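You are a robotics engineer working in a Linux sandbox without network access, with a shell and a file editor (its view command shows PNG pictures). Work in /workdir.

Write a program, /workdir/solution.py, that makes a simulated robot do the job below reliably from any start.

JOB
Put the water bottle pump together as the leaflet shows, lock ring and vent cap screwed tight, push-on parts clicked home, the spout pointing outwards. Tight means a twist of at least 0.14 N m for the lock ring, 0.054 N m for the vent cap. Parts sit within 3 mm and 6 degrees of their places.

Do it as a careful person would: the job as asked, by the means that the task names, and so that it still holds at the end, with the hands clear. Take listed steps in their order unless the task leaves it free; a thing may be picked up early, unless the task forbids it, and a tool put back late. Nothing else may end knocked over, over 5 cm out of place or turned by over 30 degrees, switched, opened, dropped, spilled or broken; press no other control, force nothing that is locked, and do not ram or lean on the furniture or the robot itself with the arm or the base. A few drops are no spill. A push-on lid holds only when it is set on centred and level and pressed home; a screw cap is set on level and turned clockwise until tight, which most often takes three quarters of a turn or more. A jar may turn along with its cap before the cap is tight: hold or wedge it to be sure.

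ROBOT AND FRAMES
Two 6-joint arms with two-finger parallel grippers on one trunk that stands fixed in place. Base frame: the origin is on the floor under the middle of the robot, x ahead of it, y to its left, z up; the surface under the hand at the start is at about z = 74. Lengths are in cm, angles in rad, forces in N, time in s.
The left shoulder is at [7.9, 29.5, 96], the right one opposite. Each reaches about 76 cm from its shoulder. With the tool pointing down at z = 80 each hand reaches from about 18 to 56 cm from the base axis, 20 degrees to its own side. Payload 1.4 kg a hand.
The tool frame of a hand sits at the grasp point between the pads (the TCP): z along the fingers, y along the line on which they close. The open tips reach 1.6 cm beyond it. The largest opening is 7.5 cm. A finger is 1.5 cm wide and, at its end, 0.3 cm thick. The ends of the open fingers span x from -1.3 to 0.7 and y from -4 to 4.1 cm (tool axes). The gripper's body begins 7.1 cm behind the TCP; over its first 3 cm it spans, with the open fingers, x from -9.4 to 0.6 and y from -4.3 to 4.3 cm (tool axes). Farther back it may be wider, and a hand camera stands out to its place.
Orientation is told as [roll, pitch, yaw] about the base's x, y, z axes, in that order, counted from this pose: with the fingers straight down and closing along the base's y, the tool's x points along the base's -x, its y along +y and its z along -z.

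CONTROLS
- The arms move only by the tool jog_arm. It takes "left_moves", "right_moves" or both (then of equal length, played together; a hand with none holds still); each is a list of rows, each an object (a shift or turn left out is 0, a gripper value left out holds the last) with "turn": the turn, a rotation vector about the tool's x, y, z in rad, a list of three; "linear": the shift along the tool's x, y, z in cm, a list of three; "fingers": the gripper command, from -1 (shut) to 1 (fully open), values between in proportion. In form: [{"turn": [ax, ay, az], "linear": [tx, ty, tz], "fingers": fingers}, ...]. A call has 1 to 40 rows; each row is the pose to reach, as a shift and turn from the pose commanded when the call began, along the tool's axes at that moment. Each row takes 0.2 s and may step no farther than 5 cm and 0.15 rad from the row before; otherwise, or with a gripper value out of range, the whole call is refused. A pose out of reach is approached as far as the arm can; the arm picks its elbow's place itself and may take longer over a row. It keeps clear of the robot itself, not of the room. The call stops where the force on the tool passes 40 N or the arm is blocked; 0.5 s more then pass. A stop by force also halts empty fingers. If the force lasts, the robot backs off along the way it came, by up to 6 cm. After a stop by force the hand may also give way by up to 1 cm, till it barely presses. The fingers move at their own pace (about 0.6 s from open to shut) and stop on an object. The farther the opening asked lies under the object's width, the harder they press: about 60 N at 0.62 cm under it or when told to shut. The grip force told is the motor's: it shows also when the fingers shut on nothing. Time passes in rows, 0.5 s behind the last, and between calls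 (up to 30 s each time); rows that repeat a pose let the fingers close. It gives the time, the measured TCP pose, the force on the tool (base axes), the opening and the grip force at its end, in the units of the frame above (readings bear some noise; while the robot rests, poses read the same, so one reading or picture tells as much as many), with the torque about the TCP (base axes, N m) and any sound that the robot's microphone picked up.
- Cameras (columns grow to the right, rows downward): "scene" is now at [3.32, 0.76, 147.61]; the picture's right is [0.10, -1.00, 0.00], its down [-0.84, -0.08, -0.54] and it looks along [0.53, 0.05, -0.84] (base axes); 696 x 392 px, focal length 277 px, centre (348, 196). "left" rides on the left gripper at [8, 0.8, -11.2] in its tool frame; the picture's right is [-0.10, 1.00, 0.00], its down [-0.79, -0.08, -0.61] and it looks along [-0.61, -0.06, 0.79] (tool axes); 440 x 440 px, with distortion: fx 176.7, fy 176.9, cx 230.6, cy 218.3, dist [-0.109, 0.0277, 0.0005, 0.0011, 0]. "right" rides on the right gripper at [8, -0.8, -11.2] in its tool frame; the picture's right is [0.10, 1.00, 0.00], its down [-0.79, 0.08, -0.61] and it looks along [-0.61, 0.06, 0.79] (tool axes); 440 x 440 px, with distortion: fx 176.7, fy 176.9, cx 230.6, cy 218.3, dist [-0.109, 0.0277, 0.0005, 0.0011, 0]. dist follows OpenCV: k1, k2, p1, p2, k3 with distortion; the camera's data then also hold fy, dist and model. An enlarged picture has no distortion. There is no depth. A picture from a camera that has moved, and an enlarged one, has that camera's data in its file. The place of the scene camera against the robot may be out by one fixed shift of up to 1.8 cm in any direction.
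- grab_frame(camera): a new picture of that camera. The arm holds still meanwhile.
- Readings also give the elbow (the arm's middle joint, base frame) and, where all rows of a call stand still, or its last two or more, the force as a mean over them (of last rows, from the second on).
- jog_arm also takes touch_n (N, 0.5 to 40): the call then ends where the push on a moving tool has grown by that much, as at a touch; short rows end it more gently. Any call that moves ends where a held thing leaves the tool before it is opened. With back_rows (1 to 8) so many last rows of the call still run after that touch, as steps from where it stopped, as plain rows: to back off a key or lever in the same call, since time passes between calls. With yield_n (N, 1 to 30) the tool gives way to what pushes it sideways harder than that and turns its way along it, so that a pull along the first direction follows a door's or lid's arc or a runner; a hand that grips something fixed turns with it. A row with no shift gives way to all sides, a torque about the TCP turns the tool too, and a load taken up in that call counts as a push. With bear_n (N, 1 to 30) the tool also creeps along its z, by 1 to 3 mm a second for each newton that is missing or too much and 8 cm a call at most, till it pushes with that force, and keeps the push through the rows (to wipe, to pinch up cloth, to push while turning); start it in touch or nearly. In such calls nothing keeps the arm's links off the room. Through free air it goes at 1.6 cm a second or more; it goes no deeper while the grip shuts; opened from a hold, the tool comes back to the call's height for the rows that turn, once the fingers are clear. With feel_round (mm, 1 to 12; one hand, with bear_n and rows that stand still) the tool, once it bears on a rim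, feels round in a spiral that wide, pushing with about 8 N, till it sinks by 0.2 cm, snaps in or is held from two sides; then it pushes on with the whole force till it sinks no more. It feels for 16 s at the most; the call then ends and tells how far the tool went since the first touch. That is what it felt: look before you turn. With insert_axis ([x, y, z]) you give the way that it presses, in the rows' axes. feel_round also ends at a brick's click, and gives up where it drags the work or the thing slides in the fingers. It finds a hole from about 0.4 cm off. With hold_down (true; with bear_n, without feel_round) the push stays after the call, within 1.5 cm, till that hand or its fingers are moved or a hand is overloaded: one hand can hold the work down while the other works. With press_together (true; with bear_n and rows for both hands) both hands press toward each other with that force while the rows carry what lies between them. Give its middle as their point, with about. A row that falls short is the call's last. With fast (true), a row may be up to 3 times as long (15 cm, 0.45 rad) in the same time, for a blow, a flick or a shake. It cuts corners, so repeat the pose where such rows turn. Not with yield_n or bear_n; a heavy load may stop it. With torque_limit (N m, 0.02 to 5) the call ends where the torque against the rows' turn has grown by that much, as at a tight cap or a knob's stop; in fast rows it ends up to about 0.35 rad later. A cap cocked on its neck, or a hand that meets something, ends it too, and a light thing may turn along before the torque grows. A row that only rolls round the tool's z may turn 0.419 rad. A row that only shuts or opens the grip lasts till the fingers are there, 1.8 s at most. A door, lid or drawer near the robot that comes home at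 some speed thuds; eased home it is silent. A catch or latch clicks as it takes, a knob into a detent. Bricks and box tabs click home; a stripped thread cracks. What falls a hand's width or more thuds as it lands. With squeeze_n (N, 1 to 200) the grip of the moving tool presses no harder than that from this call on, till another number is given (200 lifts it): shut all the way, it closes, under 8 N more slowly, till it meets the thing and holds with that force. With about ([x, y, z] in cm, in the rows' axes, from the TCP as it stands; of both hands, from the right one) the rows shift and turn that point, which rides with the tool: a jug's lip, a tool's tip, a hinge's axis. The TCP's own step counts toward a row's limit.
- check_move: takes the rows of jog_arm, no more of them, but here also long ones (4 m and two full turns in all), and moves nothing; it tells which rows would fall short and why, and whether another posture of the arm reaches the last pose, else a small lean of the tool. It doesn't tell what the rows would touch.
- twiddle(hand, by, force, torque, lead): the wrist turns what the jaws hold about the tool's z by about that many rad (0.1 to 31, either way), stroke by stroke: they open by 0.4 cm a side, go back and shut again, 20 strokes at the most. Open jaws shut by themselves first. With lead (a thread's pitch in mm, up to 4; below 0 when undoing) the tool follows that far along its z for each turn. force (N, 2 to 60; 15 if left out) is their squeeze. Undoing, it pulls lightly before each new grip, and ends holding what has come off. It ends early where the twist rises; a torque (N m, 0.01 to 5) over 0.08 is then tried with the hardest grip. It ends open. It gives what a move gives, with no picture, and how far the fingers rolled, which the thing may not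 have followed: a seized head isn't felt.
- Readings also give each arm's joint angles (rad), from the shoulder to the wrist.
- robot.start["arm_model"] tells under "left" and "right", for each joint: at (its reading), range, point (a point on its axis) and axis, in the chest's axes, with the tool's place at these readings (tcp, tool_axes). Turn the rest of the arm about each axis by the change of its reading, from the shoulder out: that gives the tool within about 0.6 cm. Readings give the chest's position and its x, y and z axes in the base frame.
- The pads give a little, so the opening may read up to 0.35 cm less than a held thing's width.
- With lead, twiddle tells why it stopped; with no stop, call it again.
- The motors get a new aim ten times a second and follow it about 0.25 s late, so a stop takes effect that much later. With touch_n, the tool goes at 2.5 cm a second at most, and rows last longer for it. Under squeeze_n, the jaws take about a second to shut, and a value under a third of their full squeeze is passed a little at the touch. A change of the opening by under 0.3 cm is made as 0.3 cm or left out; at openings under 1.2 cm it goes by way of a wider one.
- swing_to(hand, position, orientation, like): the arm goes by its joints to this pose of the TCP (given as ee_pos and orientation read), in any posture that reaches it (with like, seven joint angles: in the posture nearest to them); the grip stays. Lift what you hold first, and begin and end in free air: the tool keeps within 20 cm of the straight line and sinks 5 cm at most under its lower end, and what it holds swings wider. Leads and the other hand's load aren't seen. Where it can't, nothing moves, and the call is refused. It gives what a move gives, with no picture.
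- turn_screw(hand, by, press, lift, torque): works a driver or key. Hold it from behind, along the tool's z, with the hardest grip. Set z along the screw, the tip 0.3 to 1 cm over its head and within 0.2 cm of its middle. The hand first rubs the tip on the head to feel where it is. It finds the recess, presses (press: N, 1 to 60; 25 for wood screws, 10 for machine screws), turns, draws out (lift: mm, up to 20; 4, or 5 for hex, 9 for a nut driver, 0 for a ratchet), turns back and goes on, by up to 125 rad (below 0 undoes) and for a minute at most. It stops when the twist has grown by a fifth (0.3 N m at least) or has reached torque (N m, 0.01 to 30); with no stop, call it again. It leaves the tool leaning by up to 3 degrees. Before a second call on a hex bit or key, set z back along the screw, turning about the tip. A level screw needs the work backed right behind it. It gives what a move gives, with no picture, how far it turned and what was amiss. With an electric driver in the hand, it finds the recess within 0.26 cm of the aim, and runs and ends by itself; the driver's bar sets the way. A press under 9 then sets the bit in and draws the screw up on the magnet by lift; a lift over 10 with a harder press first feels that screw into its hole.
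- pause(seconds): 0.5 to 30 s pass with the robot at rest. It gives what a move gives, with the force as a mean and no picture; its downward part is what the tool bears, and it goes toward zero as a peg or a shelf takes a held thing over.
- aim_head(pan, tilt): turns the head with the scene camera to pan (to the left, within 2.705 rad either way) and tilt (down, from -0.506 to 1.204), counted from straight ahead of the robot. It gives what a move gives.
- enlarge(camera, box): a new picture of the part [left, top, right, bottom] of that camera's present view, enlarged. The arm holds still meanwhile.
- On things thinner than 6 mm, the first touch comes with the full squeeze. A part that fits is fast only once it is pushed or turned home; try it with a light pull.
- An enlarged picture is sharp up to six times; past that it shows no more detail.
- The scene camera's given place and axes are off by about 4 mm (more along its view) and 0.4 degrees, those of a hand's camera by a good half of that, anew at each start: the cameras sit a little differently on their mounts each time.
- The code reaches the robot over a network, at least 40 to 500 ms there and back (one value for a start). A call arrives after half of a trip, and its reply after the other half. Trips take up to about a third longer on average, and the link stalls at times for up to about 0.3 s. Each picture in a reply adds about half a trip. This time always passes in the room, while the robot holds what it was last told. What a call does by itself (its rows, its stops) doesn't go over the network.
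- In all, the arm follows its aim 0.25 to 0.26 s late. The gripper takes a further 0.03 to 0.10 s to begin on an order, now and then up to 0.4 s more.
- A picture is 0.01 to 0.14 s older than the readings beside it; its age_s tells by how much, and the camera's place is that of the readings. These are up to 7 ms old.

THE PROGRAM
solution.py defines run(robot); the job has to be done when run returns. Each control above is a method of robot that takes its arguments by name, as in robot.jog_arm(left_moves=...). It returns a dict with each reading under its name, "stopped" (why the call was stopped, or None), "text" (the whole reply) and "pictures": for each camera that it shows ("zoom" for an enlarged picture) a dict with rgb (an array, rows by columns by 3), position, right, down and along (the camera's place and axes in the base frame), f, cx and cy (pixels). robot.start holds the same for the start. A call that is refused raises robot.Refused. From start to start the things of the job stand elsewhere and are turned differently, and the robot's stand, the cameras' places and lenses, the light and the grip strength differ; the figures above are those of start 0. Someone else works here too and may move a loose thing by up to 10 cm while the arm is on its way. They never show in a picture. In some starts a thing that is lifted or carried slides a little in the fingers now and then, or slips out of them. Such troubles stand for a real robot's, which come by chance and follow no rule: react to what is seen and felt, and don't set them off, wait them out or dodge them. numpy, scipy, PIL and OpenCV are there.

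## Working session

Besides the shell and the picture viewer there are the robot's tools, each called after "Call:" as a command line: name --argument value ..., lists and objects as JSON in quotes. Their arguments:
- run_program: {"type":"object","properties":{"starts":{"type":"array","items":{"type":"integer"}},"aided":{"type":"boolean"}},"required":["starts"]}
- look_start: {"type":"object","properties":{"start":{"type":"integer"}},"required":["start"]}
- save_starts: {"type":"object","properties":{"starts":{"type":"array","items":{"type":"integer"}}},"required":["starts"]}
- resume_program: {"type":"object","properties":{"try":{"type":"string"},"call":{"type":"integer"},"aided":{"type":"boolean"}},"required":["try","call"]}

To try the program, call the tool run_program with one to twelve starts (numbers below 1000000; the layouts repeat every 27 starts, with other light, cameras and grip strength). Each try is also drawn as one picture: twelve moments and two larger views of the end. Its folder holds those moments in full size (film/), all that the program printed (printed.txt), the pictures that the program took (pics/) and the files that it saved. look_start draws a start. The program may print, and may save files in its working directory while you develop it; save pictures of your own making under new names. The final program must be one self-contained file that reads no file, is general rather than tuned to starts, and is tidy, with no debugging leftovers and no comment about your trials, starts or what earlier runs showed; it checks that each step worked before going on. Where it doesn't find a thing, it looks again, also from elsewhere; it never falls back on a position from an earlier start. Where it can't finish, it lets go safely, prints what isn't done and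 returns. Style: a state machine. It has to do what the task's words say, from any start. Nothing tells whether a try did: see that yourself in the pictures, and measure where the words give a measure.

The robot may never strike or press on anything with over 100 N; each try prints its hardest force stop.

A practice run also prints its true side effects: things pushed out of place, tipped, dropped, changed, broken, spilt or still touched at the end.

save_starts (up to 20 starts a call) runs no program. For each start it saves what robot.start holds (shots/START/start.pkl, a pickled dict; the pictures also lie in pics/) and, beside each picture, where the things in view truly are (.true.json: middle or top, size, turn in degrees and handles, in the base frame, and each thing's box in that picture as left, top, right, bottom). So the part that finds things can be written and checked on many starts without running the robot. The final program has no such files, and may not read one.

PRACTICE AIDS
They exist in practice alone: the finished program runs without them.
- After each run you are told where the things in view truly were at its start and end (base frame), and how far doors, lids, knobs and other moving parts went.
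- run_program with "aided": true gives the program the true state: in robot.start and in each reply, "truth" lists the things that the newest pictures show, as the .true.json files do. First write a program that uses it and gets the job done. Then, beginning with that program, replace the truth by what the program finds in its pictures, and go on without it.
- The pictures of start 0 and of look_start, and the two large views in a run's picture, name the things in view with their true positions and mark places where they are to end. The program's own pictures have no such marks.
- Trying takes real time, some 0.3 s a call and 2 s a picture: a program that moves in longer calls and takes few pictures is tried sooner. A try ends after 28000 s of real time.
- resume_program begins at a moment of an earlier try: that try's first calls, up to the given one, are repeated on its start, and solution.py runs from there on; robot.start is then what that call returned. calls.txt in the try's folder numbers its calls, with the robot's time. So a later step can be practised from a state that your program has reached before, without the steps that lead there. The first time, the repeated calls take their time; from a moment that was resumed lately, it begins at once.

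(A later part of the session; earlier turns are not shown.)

View /workdir/tmp/a.png

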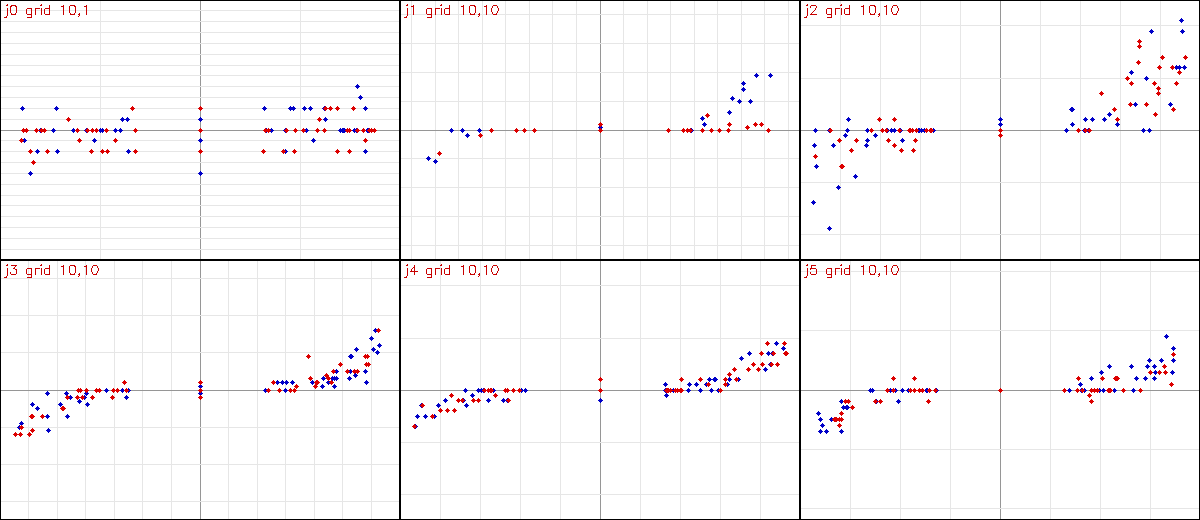

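```bash
cd /workdir && ls && wc -l src/*.py exp/*.py && cat mk.sh && cat src/a_geometry.py src/b_shapes.py src/c_parts.py
```

```text
__pycache__
base0.py
cal_body.py
cal_fing.py
cal_parts.py
calib.py
exp
exp_common.py
kin0.py
kinerr.py
last.sh
lib.py
mk.sh
models0.py
mont.py
pics
plot.py
rec.py
runs
shots
solution.py
src
start0
tmp
   99 src/a_geometry.py
  161 src/b_shapes.py
  124 src/c_parts.py
  141 src/d_fit.py
   62 src/e_chain.py
  125 src/f_belief.py
  287 src/g_arm.py
  306 src/h_sight.py
  120 src/i_plan.py
  155 src/j_hands.py
  111 src/k_bench.py
   26 exp/bot3.py
   18 exp/common.py
   78 exp/dev.py
   26 exp/e1.py
   17 exp/e2.py
   32 exp/e3.py
   19 exp/e4.py
   14 exp/e5.py
   20 exp/e6.py
   20 exp/e7.py
   13 exp/e8.py
 1974 total
#!/bin/bash
# usage: mk.sh experiment.py  -> solution.py = src + experiment
cat src/*.py "$@" > solution.py; python -m py_compile solution.py
import re

import cv2
import numpy as np
from scipy import ndimage
from scipy.spatial import ConvexHull
from scipy.spatial.distance import cdist
from scipy.spatial.transform import Rotation

# ---------------------------------------------------------------- geometry
# Lengths are in cm and angles in rad. A pose is a 4 x 4 matrix.

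EX, EY, EZ = np.eye(3)
DOWN = np.diag([-1.0, 1.0, -1.0])      # tool axes with the fingers straight down
TABLE = 74.0


def norm(v):
    return float(np.sqrt(np.dot(v, v)))


def unit(v):
    return np.asarray(v, float) / max(norm(v), 1e-12)


def cross(a, b):
    return np.array([a[1] * b[2] - a[2] * b[1], a[2] * b[0] - a[0] * b[2], a[0] * b[1] - a[1] * b[0]])


def rot(v):
    """The rotation matrix of a rotation vector."""
    return cv2.Rodrigues(np.array(v, float))[0]


def rotvec(R):
    s = 0.5 * np.array([R[2, 1] - R[1, 2], R[0, 2] - R[2, 0], R[1, 0] - R[0, 1]])
    c = 0.5 * (R[0, 0] + R[1, 1] + R[2, 2] - 1)
    if c < -0.9:
        return Rotation.from_matrix(R[:3, :3]).as_rotvec()
    return unit(s) * np.arctan2(norm(s), c)


def swing(a, b):
    """The shortest rotation that takes direction a to direction b."""
    c = cross(a, b)
    return rot(unit(c) * np.arctan2(norm(c), np.dot(a, b)))


def pose(t=(0, 0, 0), R=None):
    T = np.eye(4)
    T[:3, 3] = t
    if R is not None:
        T[:3, :3] = R
    return T


def inv(T):
    return pose(-T[:3, :3].T @ T[:3, 3], T[:3, :3].T)


def apply(T, points):
    return np.asarray(points, float) @ T[:3, :3].T + T[:3, 3]


def nudged(T, d):
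    """T shifted by d[:3] and turned about its own origin by d[3:], both in the outer frame."""
    return pose(T[:3, 3] + d[:3], rot(d[3:]) @ T[:3, :3])


def gap(A, B):
    """The shift and turn that take pose B to pose A."""
    return np.r_[A[:3, 3] - B[:3, 3], rotvec(A[:3, :3] @ B[:3, :3].T)]


def lifted(T, height):
    return pose(T[:3, 3] + height * EZ, T[:3, :3])


def heading(angle):
    return np.array([np.cos(angle), np.sin(angle), 0.0])


def azimuth(v):
    return float(np.arctan2(v[1], v[0]))


def wrap(angle):
    return (angle + np.pi) % (2 * np.pi) - np.pi


def angle_between(a, b):
    return float(np.arctan2(norm(cross(a, b)), np.dot(a, b)))


def tool_axes(yaw, lean=0.0, towards=None):
    """Tool axes turned by yaw about the vertical, the fingertips then leant towards an azimuth."""
    side = heading((yaw if towards is None else towards) - np.pi / 2)
    return rot(side * lean) @ rot(EZ * yaw) @ DOWN


# ---------------------------------------------------------------- shapes

class Turned:
    """A solid of revolution. The profile (r, z, weight) runs with the material on its left;
    the weight tells how far the circle through that corner is trusted as an edge."""

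    def __init__(self, profile, frame=None, outline=1.0, solid=True):
        p = np.array(profile, float)
        self.r, self.z, self.weight = p.T
        self.frame = np.eye(4) if frame is None else frame
        self.outline, self.solid = outline, solid
        d = np.diff(p[:, :2], axis=0)
        self.length = np.hypot(*d.T)
        self.normal = np.c_[d[:, 1], -d[:, 0]] / self.length[:, None]
        n = np.r_[self.normal[:1], self.normal] + np.r_[self.normal, self.normal[-1:]]
        self.corner_normal = n / np.hypot(*n.T)[:, None]

    def edges(self, eye, step):
        """Rows of point, tangent, outward normal and weight for the edges as seen from eye."""
        c = apply(inv(self.frame), eye)
        rows = []
        for r, z, w, (nr, nz) in zip(self.r, self.z, self.weight, self.corner_normal):
            if w > 0:
                a = np.linspace(0, 2 * np.pi, max(12, int(2 * np.pi * r / step)), endpoint=False)
                co, si, one = np.cos(a), np.sin(a), np.ones_like(a)
                rows.append(np.c_[r * co, r * si, z * one, -si, co, 0 * one, nr * co, nr * si, nz * one, w * one])
        for i, (nr, nz) in enumerate(self.normal):
            if self.outline == 0 or nr < 0.3 or self.length[i] < 0.3:
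                continue
            k = (self.r[i] - nz * (c[2] - self.z[i]) / nr) / max(np.hypot(c[0], c[1]), 1e-6)
            if abs(k) < 0.97:
                count = max(1, int(self.length[i] / step))
                s = (np.arange(count)[:, None] + 0.5) / count
                for a in azimuth(c) + np.arccos(k) * np.array([1, -1]):
                    out = heading(a)
                    p0, p1 = (self.r[j] * out + self.z[j] * EZ for j in (i, i + 1))
                    rest = np.r_[unit(p1 - p0), nr * out + nz * EZ, self.outline]
                    rows.append(np.c_[p0 + s * (p1 - p0), np.tile(rest, (count, 1))])
        rows = np.vstack(rows) if rows else np.zeros((0, 10))
        R = self.frame[:3, :3]
        return np.c_[apply(self.frame, rows[:, :3]), rows[:, 3:6] @ R.T, rows[:, 6:9] @ R.T, rows[:, 9]]

    def hides(self, points, eye):
        if not self.solid:
            return np.zeros(len(points), bool)
        back = inv(self.frame)
        p = apply(back, points)
        d = apply(back, eye) - p
        x, y, z, dx, dy, dz = (v[:, None] for v in (*p.T, *d.T))
        r0, r1, z0, z1 = self.r[:-1], self.r[1:], self.z[:-1], self.z[1:]
        flat = abs(z1 - z0) < 1e-6
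        with np.errstate(all="ignore"):
            t = (z0[flat] - z) / dz
            r = np.hypot(x + t * dx, y + t * dy)
            hit = ((t > 0) & (t < 1) & ((r - r0[flat]) * (r - r1[flat]) <= 0)).any(1)
            r0, r1, z0, z1 = r0[~flat], r1[~flat], z0[~flat], z1[~flat]
            slope = (r1 - r0) / (z1 - z0)
            m, dm = r0 + slope * (z - z0), slope * dz
            a, b, c = dx * dx + dy * dy - dm * dm, x * dx + y * dy - m * dm, x * x + y * y - m * m
            root = np.sqrt(b * b - a * c)
            for t in ((-b - root) / a, (-b + root) / a):
                h = z + t * dz
                hit |= ((t > 0) & (t < 1) & ((h - z0) * (h - z1) <= 0)).any(1)
        return hit


class Hull:
    """A convex solid that only hides what lies behind it."""

    def __init__(self, corners):
        self.planes = np.unique(ConvexHull(corners).equations.round(6), axis=0)

    def edges(self, eye, step):
        return np.zeros((0, 10))

    def hides(self, points, eye):
        a = points @ self.planes[:, :3].T + self.planes[:, 3]
        b = self.planes[:, :3] @ eye + self.planes[:, 3]
        with np.errstate(all="ignore"):
            t = a / (a - b)
        enter = np.where((a > 0) & (b <= 0), t, 0).max(1)
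        leave = np.where((a <= 0) & (b > 0), t, 1).min(1)
        return (enter < leave) & ~((a > 0) & (b > 0)).any(1)


class Wire:
    """Edges along a chain of points; it hides nothing."""

    def __init__(self, points):
        self.points = np.array(points, float)

    def edges(self, eye, step):
        rows = []
        for a, b in zip(self.points, self.points[1:]):
            count = max(1, int(norm(b - a) / step))
            s = (np.arange(count)[:, None] + 0.5) / count
            rows.append(np.c_[a + s * (b - a), np.tile(np.r_[unit(b - a), unit(eye - a), 1], (count, 1))])
        return np.vstack(rows)

    def hides(self, points, eye):
        return np.zeros(len(points), bool)


class Ball:
    def __init__(self, centre, radius):
        self.centre, self.radius = np.array(centre, float), radius

    def edges(self, eye, step):
        d = eye - self.centre
        R, k = swing(EZ, unit(d)), self.radius / norm(d)
        a = np.linspace(0, 2 * np.pi, max(24, int(2 * np.pi * self.radius / step)), endpoint=False)
        co, si, one = np.cos(a), np.sin(a), np.ones_like(a)
        n = np.c_[co * np.sqrt(1 - k * k), si * np.sqrt(1 - k * k), k * one] @ R.T
        return np.c_[self.centre + self.radius * n, np.c_[-si, co, 0 * one] @ R.T, n, one]

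    def hides(self, points, eye):
        d, m = eye - points, self.centre - points
        t = np.clip((m * d).sum(1) / (d * d).sum(1), 0, 1)
        return np.linalg.norm(m - t[:, None] * d, axis=1) < self.radius


class Beads:
    """Spheres (x, y, z, radius) that only hide what lies behind them."""

    def __init__(self, beads):
        self.beads = beads

    def hides(self, points, eye):
        d, m = points - eye, self.beads[:, :3] - eye
        length, along = (d * d).sum(1)[:, None], d @ m.T
        t = np.clip(along / length, 0, 1)
        return ((m * m).sum(1) - 2 * t * along + t * t * length < self.beads[:, 3] ** 2).any(1)


def rod(a, b, radius):
    """The outline of a rounded edge from a to b."""
    a, b = np.array(a, float), np.array(b, float)
    return Turned([(radius, 0, 0), (radius, norm(b - a), 0)], pose(a, swing(EZ, unit(b - a))), solid=False)


def rounded_bar(x0, x1, half, z0, z1, radius):
    """A bar along x with rounded edges, open at x0."""
    x, y, zs = x1 - np.sign(x1) * radius, half - radius, (z0 + radius, z1 - radius)
    rods = [rod((x0, s * y, z), (x, s * y, z), radius) for s in (-1, 1) for z in zs]
    rods += [rod((x, -y, z), (x, y, z), radius) for z in zs]
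    rods += [rod((x, s * y, zs[0]), (x, s * y, zs[1]), radius) for s in (-1, 1)]
    corners = np.array([(u, s * y, z) for u in (x0, x) for s in (-1, 1) for z in zs])
    return rods + [Hull(np.vstack([corners + s * radius * e for e in np.eye(3) for s in (-1, 1)]))]


def hidden(things, points, eye):
    """Which points lie behind any of the things, each given as (shape, pose)."""
    out = np.zeros(len(points), bool)
    for shape, T in things:
        back = inv(T)
        p, c = apply(back, points), apply(back, eye)
        for piece in shape:
            out |= piece.hides(p, c)
    return out



# ---------------------------------------------------------------- the parts of the pump
# A part's frame has its origin in the middle of its foot and z up as it sits in the pump.
# The body's x runs along its outlet arm, the spout's x along its tube.

OUTLET, VENT = 5.03, -4.83
TIPPED = rot(EY * np.pi / 2)


class Kind:
    """What is known of a part beforehand.

    colour: log(red / green) and log(blue / green), less those of the table top.
    bulk: upright cylinders (x, foot, top, radius) that enclose it.
    width, hold: the grip's width, and the height of the TCP over its foot.
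    seat: its place in the body's frame. entry: how far above that it first meets the pump.
    """

    def __init__(self, name, colour, shape, bulk, width, hold, seat=(0, 0, 0), entry=0.0, lying=(), round_=True):
        self.name, self.colour, self.shape, self.bulk = name, np.array(colour), shape, np.array(bulk, float)
        self.width, self.hold, self.seat, self.entry = width, hold, pose(seat), entry
        self.lying, self.round = list(lying), round_
        rim = np.array([heading(a) for a in np.arange(12) * np.pi / 6])
        self.skin = np.vstack([r * rim + (x, 0, z) for x, z0, z1, r in bulk
                               for z in np.linspace(z0, z1, 2 + int((z1 - z0) / 1.5))])
        self.middle = (self.skin.min(0) + self.skin.max(0)) / 2
        self.radius = np.linalg.norm(self.skin - self.middle, axis=1).max()
        self.height, self.across = self.skin[:, 2].max(), np.ptp(self.skin[:, 1])


def on_side(height, slope=0.0):
    return pose(height * EZ, rot(EY * slope) @ TIPPED)


def on_head(height):
    return pose(height * EZ, DOWN)


BODY = Kind(
    "pump body", (-0.165, 0.115),
    [Turned([(0, 0, 0), (3.42, 0, .5), (3.22, 2.57, 1), (2.47, 3.39, .6), (2.47, 5.68, .5), (2.4, 5.79, .5),
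             (2.16, 5.79, .3), (2.09, 5.67, .7), (2.09, 3.96, .7), (.84, 3.96, .7), (.84, 5.39, 1), (.69, 5.39, .6),
             (.44, 5.08, 1), (.44, 3, 0), (0, 3, 0)]),
     Turned([(.46, 3.37, .4), (.46, 4.59, .5), (.32, 4.8, .5), (0, 4.8, 0)], pose(OUTLET * EX)),
     Turned([(.36, 3.16, .2), (.36, 4.2, .2), (.28, 4.32, .4), (0, 4.32, 0)], pose(VENT * EX), outline=0.3),
     *rounded_bar(2, 5.9, .88, 1.39, 3.37, .3), *rounded_bar(-2, -5.59, .77, 1.78, 3.16, .3)],
    [(0, 0, 2.9, 3.4), (0, 2.9, 5.8, 2.47), (3.9, 1.4, 3.4, .9), (OUTLET, 1.4, 3.4, 1), (OUTLET, 3.4, 4.8, .46),
     (-3.8, 1.8, 3.2, .8), (VENT, 1.8, 3.2, .9), (VENT, 3.2, 4.4, .4)],
    width=4.9, hold=5.6, round_=False)
SEAL = Kind(
    "seal ring", (0.55, -0.05),
    [Turned([(1.2, 0, 0), (1.9, 0, .2), (2, .1, .5), (2, .7, .8), (1.9, .8, .4), (1.2, .8, .4), (1.1, .7, .8),
             (1.1, .1, .6), (1.2, 0, 0)])],
    [(0, 0, .8, 2)], width=4.0, hold=1.85, seat=(0, 0, 4.0), entry=1.8)
BALL = Kind(
    "valve ball", (-0.55, -0.08), [Ball((0, 0, .8), .8)],
    [(0, 0, 1.6, .8)], width=1.6, hold=1.95, seat=(0, 0, 5.01))
DISH = Kind(
    "dish", (-0.17, 0.11),
    [Turned([(0, 0, 0), (1.9, 0, 0), (2.7, .92, .7), (2.6, 1.05, .7), (0, .4, 0)], outline=0)],
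    [(0, 0, 1.05, 2.7)], width=5.4, hold=2.0)
CAGE = Kind(
    "valve cage", (-0.02, -0.57),
    [Turned([(.9, 0, 0), (1.29, 0, .6), (1.29, .8, .4), (1.2, .81, 0), (1.2, 2.19, 0), (1.29, 2.2, .4),
             (1.29, 2.5, .3), (1.2, 2.6, .8), (0, 2.6, 0)])],
    [(0, 0, 2.6, 1.3)], width=2.58, hold=2.95, seat=(0, 0, 4.85), entry=0.6, lying=[on_side(1.29), on_head(2.6)])
BELLOWS = Kind(
    "bellows", (-0.28, 0.225),
    [Turned([(0, 0, 0), (2.01, 0, .5), (2.01, .96, 1), (1.3, .97, 0),
             *[corner for i in range(6) for corner in ((1.3, 1.13 + .81 * i, 0), (1.86, 1.535 + .81 * i, .6))],
             (1.59, 5.99, .5), (.9, 6.2, .6), (.9, 7, .8), (.72, 7.2, .6), (0, 7.2, 0)])],
    [(0, 0, 1, 2.02), (0, 1, 6, 1.86), (0, 6, 7.2, .9)],
    width=3.7, hold=3.7, seat=(0, 0, 4.8), entry=1.0, lying=[on_side(2.03, 0.035)])
RING = Kind(
    "lock ring", (0.11, 0.52),
    [Turned([(2.5, 0, 0), (2.9, 0, .5), (2.9, 1.78, 0), (2.835, 1.88, 1), (1.91, 1.88, 1), (1.91, 1.55, .5),
             (2.5, 1.54, 0), (2.5, 0, 0)], outline=0.6)],
    [(0, 0, 1.9, 2.9)], width=5.8, hold=2.15, seat=(0, 0, 4.3), entry=1.5, lying=[on_side(2.9), on_head(1.88)])
CAP = Kind(
    "vent cap", (0.23, -0.37),
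    [Turned([(0, 0, 0), (1.1, 0, .5), (1.1, 1.5, 0), (1.05, 1.6, 1), (0, 1.6, 0)], outline=0.6)],
    [(0, 0, 1.6, 1.1)], width=2.2, hold=2.05, seat=(VENT, 0, 3.2), entry=1.15, lying=[on_side(1.1), on_head(1.6)])
PIPE = Kind(
    "riser pipe", (-0.17, 0.12),
    [Turned([(0, 1.4, 0), (.49, 1.39, 0), (.49, .1, .4), (.6, 0, .5), (.955, 0, 1), (.955, 1.6, .6), (.705, 1.8, .8),
             (.705, 4.8, .8), (.465, 4.81, .3), (.465, 5.8, .4), (.31, 6, .6), (0, 6, 0)])],
    [(0, 0, 1.7, .96), (0, 1.7, 4.8, .71), (0, 4.8, 6, .47)],
    width=1.41, hold=4.3, seat=(OUTLET, 0, 3.38), entry=1.42, lying=[on_side(1.08, 0.078)])
SPOUT = Kind(
    "spout", (-0.45, 0.42),
    [Turned([(0, 1.4, 0), (.48, 1.39, 0), (.48, .15, .3), (.62, 0, .5), (.955, 0, 1), (.955, 2.62, .6),
             (.71, 2.82, .5), (0, 2.82, 0)]),
     Turned([(.5, 0, 0), (.5, 6.05, 0)], pose(2.02 * EZ, TIPPED)),
     Turned([(0, 0, 0), (.52, 0, 1), (.61, 2.38, .3), (.44, 2.64, .5), (0, 2.64, 0)], pose(6.05 * EX))],
    [(0, 0, 2.82, .96), (1.7, 1.5, 2.5, .5), (3, 1.5, 2.5, .5), (4.4, 1.5, 2.5, .5), (6.05, 0, 2.64, .6)],
    width=1.91, hold=2.3, seat=(OUTLET, 0, 8.18), entry=1.2, round_=False,
    lying=[pose(0.955 * EZ, rot(EY * 0.057) @ rot(EX * s * np.pi / 2)) for s in (1, -1)])
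TOP = Kind(
    "press top", (-0.62, 0.485),
    [Turned([(0, 0, 0), (2.6, 0, .6), (2.6, 1.5, 1), (2.1, 1.95, .6), (.85, 1.95, 1), (.68, 1.95, 1), (.28, 1.95, 1),
             (0, 1.95, 0)])],
    [(0, 0, 1.95, 2.6)], width=5.2, hold=1.9, seat=(0, 0, 10.9), entry=1.0, lying=[on_side(2.6), on_head(1.95)])
STEPS = [SEAL, BALL, CAGE, BELLOWS, RING, CAP, PIPE, SPOUT, TOP]


# ---------------------------------------------------------------- the hand, in its tool frame

OPENING = 7.5
TIP = 1.6
FINGER = np.array([(1.45, -0.55, 0.3), (0.4, -1.5, 0.48), (-1.25, -2.8, 0.76), (-3, -5.2, 1.4), (-4.4, -7.5, 1.95),
                   (-5.4, -9.4, 2.35), (-6.5, -9.4, 2.35)])     # z, far edge in x, thickness
FINGER_EDGE = 0.7                                               # the edge on the camera's side
FINGERTIPS = [Wire([(-2.74, s * 3.8, -1.23), (-.52, s * 3.75, 1.37), (.64, s * 3.75, 1.37), (.64, s * 4.01, 1.37),
                    (.64, s * 4.49, -1.25), (.64, s * 5.17, -3.2)]) for s in (-1, 1)]
FINGER_HULLS = {s: [Hull([(x, s * y, z + 0.05) for z, far, thick in rows for x in (far - 0.07, FINGER_EDGE + 0.03)
                          for y in (-0.05, thick + 0.07)]) for rows in (FINGER[:3], FINGER[2:])] for s in (-1, 1)}
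PALM = [Hull([(x, y, z) for x in (-9.4, 0.7) for y in (-4.2, 4.2) for z in (-8.5, -6.1)])]
FINGER_BEADS = np.array([(x, t / 2, min(z + 0.15, TIP - t / 2), t / 2) for z, far, t in FINGER[:-1]
                         for x in np.linspace(far + t / 2, FINGER_EDGE - t / 2, 2 + int(-far / 1.3))])
HAND_BEADS = np.array([*[(x, y, -7.4, 1.3) for x in (-8.2, -5.7, -3.2, -0.6) for y in (-3, 0, 3)],
                       (-4.4, 0, -10.5, 3.2), (-4.4, 0, -13.5, 3.2), (-8.2, 0, -9.5, 1.5), (-4.4, 0, -16.6, 4.2),
                       (1, 0, -11, 0.7), (3, 0, -11, 0.7), (5, 0, -11, 0.7)])
BULKY_BEADS = len(HAND_BEADS) + 10      # those of the hand, its camera and the arm's links
```

```bash
cd /workdir && cat src/d_fit.py src/e_chain.py src/f_belief.py
```

```text
# ---------------------------------------------------------------- fitting shapes to pictures

def camera_frame(picture):
    axes = np.array([picture["right"], picture["down"], picture["along"]], float).T
    return pose(picture["position"], Rotation.from_matrix(axes).as_matrix())


class View:
    """An undistorted picture with its camera."""

    def __init__(self, picture):
        self.frame = self.told = camera_frame(picture)
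        self.f, self.centre = float(picture["f"]), np.array([picture["cx"], picture["cy"]], float) - 0.5
        self.rgb = np.ascontiguousarray(picture["rgb"])
        self.size = np.array(self.rgb.shape[1::-1])
        r, g, b = cv2.split(cv2.GaussianBlur(self.rgb.astype(np.float32), (0, 0), 0.8))
        self.planes = cv2.merge([(r + g + b) / 3, 1.2 * (r - g), 1.2 * (b - g)])

    @property
    def eye(self):
        return self.frame[:3, 3]

    def project(self, points):
        c = apply(inv(self.frame), points)
        return self.centre + self.f * c[..., :2] / np.maximum(c[..., 2:], 1e-3)

    def ray(self, pixel):
        return self.frame[:3, :3] @ unit(np.r_[(np.asarray(pixel) - self.centre) / self.f, 1])

    def on_plane(self, pixel, z):
        d = self.ray(pixel)
        return self.eye + d * (z - self.eye[2]) / min(d[2], -1e-3)

    def inside(self, pixels, margin=2):
        return ((pixels > margin) & (pixels < self.size - 1 - margin)).all(-1)

    def sample(self, image, pixels):
        return cv2.remap(image, pixels.astype(np.float32), None, cv2.INTER_LINEAR, borderMode=cv2.BORDER_REPLICATE)


class Outline:
    """The visible edges of some things in a view, and how they move with the first thing's pose."""

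    def __init__(self, view, things, screens=(), spacing=5.0):
        origin = things[0][1][:3, 3]
        step = spacing * norm(view.eye - origin) / view.f
        rows = []
        for shape, T in things:
            e = np.vstack([piece.edges(apply(inv(T), view.eye), step) for piece in shape])
            R = T[:3, :3]
            rows.append(np.c_[apply(T, e[:, :3]), e[:, 3:6] @ R.T, e[:, 6:9] @ R.T, e[:, 9]])
        e = np.vstack(rows)
        e = e[view.inside(view.project(e[:, :3]))]
        e = e[~hidden([*things, *screens], e[:, :3] + 0.025 * e[:, 6:9], view.eye)]
        self.points, self.weight = e[:, :3], e[:, 9]
        self.pixels = view.project(self.points)
        t = view.project(self.points + 0.01 * e[:, 3:6]) - self.pixels
        self.along = t / np.maximum(np.linalg.norm(t, axis=1, keepdims=True), 1e-9)
        self.across = np.c_[self.along[:, 1], -self.along[:, 0]]
        depth = apply(inv(view.frame), self.points)[:, 2:]
        g = np.c_[view.f * self.across, -((self.pixels - view.centre) * self.across).sum(1)] / depth
        g = g @ view.frame[:3, :3].T
        self.jacobian = np.c_[g, np.cross(self.points - origin, g)]

    def find_edges(self, view, reach, keep=5):
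        """For each point, the offsets across the outline of the clearest edges, and their clearness."""
        s = np.arange(-reach - 2, reach + 3)
        line = self.pixels[:, None] + s[None, :, None] * self.across[:, None]
        profile = sum(view.sample(view.planes, line + k * self.along[:, None]) for k in (-1.5, 0, 1.5)) / 3
        g = np.linalg.norm(profile[:, 2:] - profile[:, :-2], axis=2) / 2
        left, mid, right = g[:, :-2], g[:, 1:-1], g[:, 2:]
        contrast = mid / (0.02 * profile[:, 2:-2, 0] + 1.2)
        clear = np.where((mid > left) & (mid >= right), contrast ** 2 / (1 + contrast ** 2), 0)
        clear *= np.sqrt(mid / (ndimage.maximum_filter1d(g, 9, axis=1)[:, 1:-1] + 1e-6))
        offset = s[2:-2] + 0.5 * (right - left) / np.maximum(2 * mid - left - right, 1e-6)
        best = np.argsort(-clear, axis=1)[:, :keep]
        return np.take_along_axis(np.clip(offset, -reach, reach), best, 1), np.take_along_axis(clear, best, 1)


class Fit:
    """A fitted pose, the share of the outline that lies on edges, and the pose's information matrix."""

    def __init__(self, T, score, count, info):
        self.T, self.score, self.count, self.info = T, score, count, info


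def spread(shift, tilt, turn=None, axis=EZ):
    """The information matrix of a pose known to within a shift, a tilt of the axis and a turn about it."""
    info = np.zeros((6, 6))
    info[:3, :3] = np.diag(np.ones(3) / np.square(shift))
    along = np.outer(axis, axis)
    info[3:, 3:] = (np.eye(3) - along) / tilt ** 2 + along / (tilt if turn is None else turn) ** 2
    return info


def refine(view, things, T, prior, screens=(), blurs=(5, 2.5, 1.3, 0.9), expected=None):
    """Fits things, given as (shape, pose in the first one's frame), to the picture's edges from pose T."""
    expected = T if expected is None else expected
    fit = Fit(T, 0.0, 0, np.zeros((6, 6)))
    for blur in blurs:
        line = Outline(view, [(shape, T @ at) for shape, at in things], screens)
        if len(line.points) < 10:
            return Fit(T, 0.0, 0, np.zeros((6, 6)))
        offset, clear = line.find_edges(view, int(2.5 * blur) + 2)
        J, d, off = line.jacobian, np.zeros(6), gap(T, expected)
        for sigma in blur * np.array([1.2, 1, 1, 0.8, 0.8, 0.7, 0.7]):
            miss = offset - (J @ d)[:, None]
            p = clear * np.exp(-0.5 * (miss / sigma) ** 2)
            total = p.sum(1) + 1e-9
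            w = line.weight * total / (total + 0.25) / (4 * sigma ** 2)
            info = J.T @ (w[:, None] * J)
            d += np.linalg.solve(info + prior, J.T @ (w * (p * miss).sum(1) / total) - prior @ (off + d))
        T = nudged(T, d)
        near = (clear * np.exp(-0.5 * ((offset - (J @ d)[:, None]) / 1.2) ** 2)).max(1)
        fit = Fit(T, float(near @ line.weight / line.weight.sum()), len(near), info)
    return fit


def slide(view, things, T, reach, screens=(), count=3):
    """The poses within reach of T, across the line of sight, at which the outline meets most edges."""
    line = Outline(view, [(shape, T @ at) for shape, at in things], screens)
    if len(line.points) < 10:
        return []
    if not hasattr(view, "directed"):
        small = cv2.GaussianBlur(view.planes, (0, 0), 1.0)
        gx, gy = (cv2.Sobel(small, cv2.CV_32F, *o, ksize=1) / 2 for o in ((1, 0), (0, 1)))
        level = (0.02 * small[..., 0] + 1.2) ** 2
        xx, xy, yy = ((a * b).sum(2) / level for a, b in ((gx, gx), (gx, gy), (gy, gy)))
        view.directed = [cv2.GaussianBlur(m / (1 + xx + yy), (0, 0), 1.5)[::2, ::2] for m in (xx - yy, 2 * xy)]
    depth = apply(inv(view.frame), T[:3, 3])[2]
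    n = int(np.clip(reach * view.f / depth / 2, 2, 100))
    a, b = (np.pad(m, n) for m in view.directed)
    total = np.zeros((2 * n + 1, 2 * n + 1), np.float32)
    for (u, v), (nx, ny), w in zip((line.pixels / 2).round().astype(int), line.across, line.weight):
        window = np.s_[v:v + 2 * n + 1, u:u + 2 * n + 1]
        total += w * (nx * nx - ny * ny) * a[window] + w * 2 * nx * ny * b[window]
    peaks = np.argwhere(total == ndimage.maximum_filter(total, 7))
    peaks = peaks[np.argsort(-total[tuple(peaks.T)])][:count]
    return [nudged(T, np.r_[view.frame[:3, :2] @ (2.0 * (p[::-1] - n)) * depth / view.f, 0, 0, 0]) for p in peaks]



# ---------------------------------------------------------------- kinematics

REAL_JOINTS = [0, 1, 3, 4, 5, 6]


class Chain:
    """An arm as the robot describes it: a turret, three parallel joints, a wrist and a roll."""

    def __init__(self, start, side):
        model = start["arm_model"][side]
        chest = pose(start["chest position"], np.array(start["chest axes"]).T)
        self.low, self.high = np.array(model["range"])[REAL_JOINTS].T
        self.points = apply(chest, np.array(model["point"])[REAL_JOINTS])
        self.axes = np.array([unit(chest[:3, :3] @ model["axis"][j]) for j in REAL_JOINTS])
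        self.tool = chest @ pose(model["tcp"], Rotation.from_matrix(np.array(model["tool_axes"]).T).as_matrix())
        self.tool, self.points, self.axes = self.unfold(-np.array(model["at"])[REAL_JOINTS])
        self.wrist = self.points[4] + self.axes[4] * ((self.points[5] - self.points[4]) @ self.axes[4])
        self.wrist_in_tool = apply(inv(self.tool), self.wrist)
        self.links = np.diff([complex(p[2], p[0]) for p in (*self.points[1:4], self.wrist)])

    def unfold(self, q):
        """The tool's pose, and a point on each joint's axis with its direction."""
        R, t, points, axes = np.eye(3), np.zeros(3), [], []
        for p, a, angle in zip(self.points, self.axes, q):
            points.append(R @ p + t)
            axes.append(R @ a)
            R = R @ rot(a * angle)
            t = points[-1] - R @ p
        return pose(t, R) @ self.tool, np.array(points), np.array(axes)

    def forward(self, q):
        return self.unfold(q)[0]

    def jacobian(self, q, point):
        """How the joints shift and turn a point that rides with the tool."""
        _, points, axes = self.unfold(q)
        return np.vstack([np.cross(axes, point - points).T, axes.T])

    def inverse(self, T):
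        """The joint angles for a tool pose, elbow up and ranges unchecked; None beyond the arm's length."""
        base, (upper, fore, last) = self.points[0], self.links
        w = apply(T, self.wrist_in_tool) - base
        turret = azimuth(w)
        R = rot(-turret * EZ) @ T[:3, :3]
        pitch = np.arctan2(R[0, 2], R[2, 2])
        bend = np.arccos(np.clip(R[:, 2] @ self.tool[:3, 2], -1, 1))
        roll = rotvec(rot(-bend * self.axes[4]) @ rot(-pitch * EY) @ R @ self.tool[:3, :3].T) @ self.axes[5]
        shoulder = self.points[1] - base
        d = complex(w[2] - shoulder[2], np.hypot(w[0], w[1]) - shoulder[0]) - last * np.exp(1j * pitch)
        c = (abs(d) ** 2 - abs(upper) ** 2 - abs(fore) ** 2) / (2 * abs(upper) * abs(fore))
        if abs(c) > 1:
            return None
        elbow = np.arccos(c) - np.angle(fore / upper)
        lift = np.angle(d / (upper + fore * np.exp(1j * elbow)))
        return np.array([turret * self.axes[0, 2], lift, elbow, wrap(pitch - lift - elbow), bend, roll])

    def room(self, q):
        """How far the joints are from their ends and the elbow from being straight."""
        straight = -np.angle(self.links[1] / self.links[0])
        return min((q - self.low).min(), (self.high - q).min(), (q[2] - straight) / 2)


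# ---------------------------------------------------------------- what is believed about the scene

def lever(origin, point):
    """How a shift and a turn about origin appear at point."""
    x, y, z = point - origin
    A = np.eye(6)
    A[:3, 3:] = [[0, z, -y], [-z, 0, x], [y, -x, 0]]
    return A


def twice(R):
    A = np.zeros((6, 6))
    A[:3, :3] = A[3:, 3:] = R
    return A


def variance(*sigmas):
    return np.diag(np.square(np.hstack(sigmas)))


class Belief:
    """A Kalman filter over the errors of the arms, the scene camera and the parts' poses.

    Each owner of errors has correct(step), and terms(point), which tells how they move that point."""

    def __init__(self):
        self.slots, self.cov = {}, np.zeros((0, 0))

    def start(self, owner, cov):
        if owner not in self.slots:
            self.slots[owner] = np.arange(len(cov)) + len(self.cov)
            self.cov = np.pad(self.cov, (0, len(cov)))
        self.fade(owner, np.zeros(len(cov)), cov)

    def fade(self, owner, keep, noise):
        slot = self.slots[owner]
        self.cov[slot] *= keep[:, None]
        self.cov[:, slot] *= keep
        self.cov[np.ix_(slot, slot)] += noise

    def rows(self, thing, against, point):
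        """How all errors show in the pose of one thing against another."""
        H = np.zeros((6, len(self.cov)))
        for sign, source in ((1, thing), (-1, against)):
            for owner, block in source.terms(point):
                H[:, self.slots[owner]] += sign * block
        return H

    def update(self, H, info, pull):
        """Takes in a measurement, given by its information matrix and that times its residual."""
        PH = self.cov @ H.T
        gain = PH @ np.linalg.inv(np.eye(6) + info @ H @ PH)
        step = gain @ pull
        self.cov -= gain @ info @ PH.T
        self.cov = (self.cov + self.cov.T) / 2
        for owner, slot in self.slots.items():
            owner.correct(step[slot])


class Part:
    """A part and its pose: on the table, or in the frame of the hand or the body that carries it."""

    def __init__(self, kind, belief):
        self.kind, self.belief = kind, belief
        self.local, self.parent, self.fitted = None, None, []

    @property
    def pose(self):
        return self.local if self.parent is None else self.parent.pose @ self.local

    @property
    def known(self):
        return self.local is not None and getattr(self.parent, "known", True)

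    @property
    def middle(self):
        return apply(self.pose, self.kind.middle)

    @property
    def upright(self):
        return self.pose[2, 2] > 0.97

    def put(self, T, parent, cov):
        self.parent, self.local = parent, T if parent is None else inv(parent.pose) @ T
        self.belief.start(self, cov)

    def rest(self, T, within=0.3):
        """Stands or lies on the table at about T."""
        exact = 0.003 if abs(T[2, 2]) > 0.97 else 0.02
        self.put(T, None, variance(within, within, 3 * exact + 0.02, exact, exact, min(within / 5, 0.3)))

    def loosen(self, cov):
        self.belief.fade(self, np.ones(6), cov)

    def correct(self, step):
        if self.local is not None:
            self.local = nudged(self.local, step)

    def terms(self, point):
        block = lever(self.pose[:3, 3], point)
        if self.parent is None:
            return [(self, block)]
        return [(self, block @ twice(self.parent.pose[:3, :3])), *self.parent.terms(point)]

    def members(self):
        """Its kind and the kinds of the parts fitted to it, with their poses in its frame."""
        return [(self.kind, np.eye(4))] + [(part.kind, part.local) for part in self.fitted]

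    def shapes(self):
        return [(kind.shape, at) for kind, at in self.members()]

    def skin(self):
        return np.vstack([apply(at, kind.skin) for kind, at in self.members()])

    def columns(self):
        """Upright columns (x, y, radius, top) that cover it."""
        T = self.pose
        if not self.upright:
            p = apply(T, self.skin())
            return np.c_[p[:, :2], np.full(len(p), 0.2), p[:, 2]]
        tops = np.vstack([np.c_[apply(T @ at, np.c_[k.bulk[:, 0], 0 * k.bulk[:, 0], k.bulk[:, 2]]), k.bulk[:, 3]]
                          for k, at in self.members()])
        return tops[:, [0, 1, 3, 2]]
```

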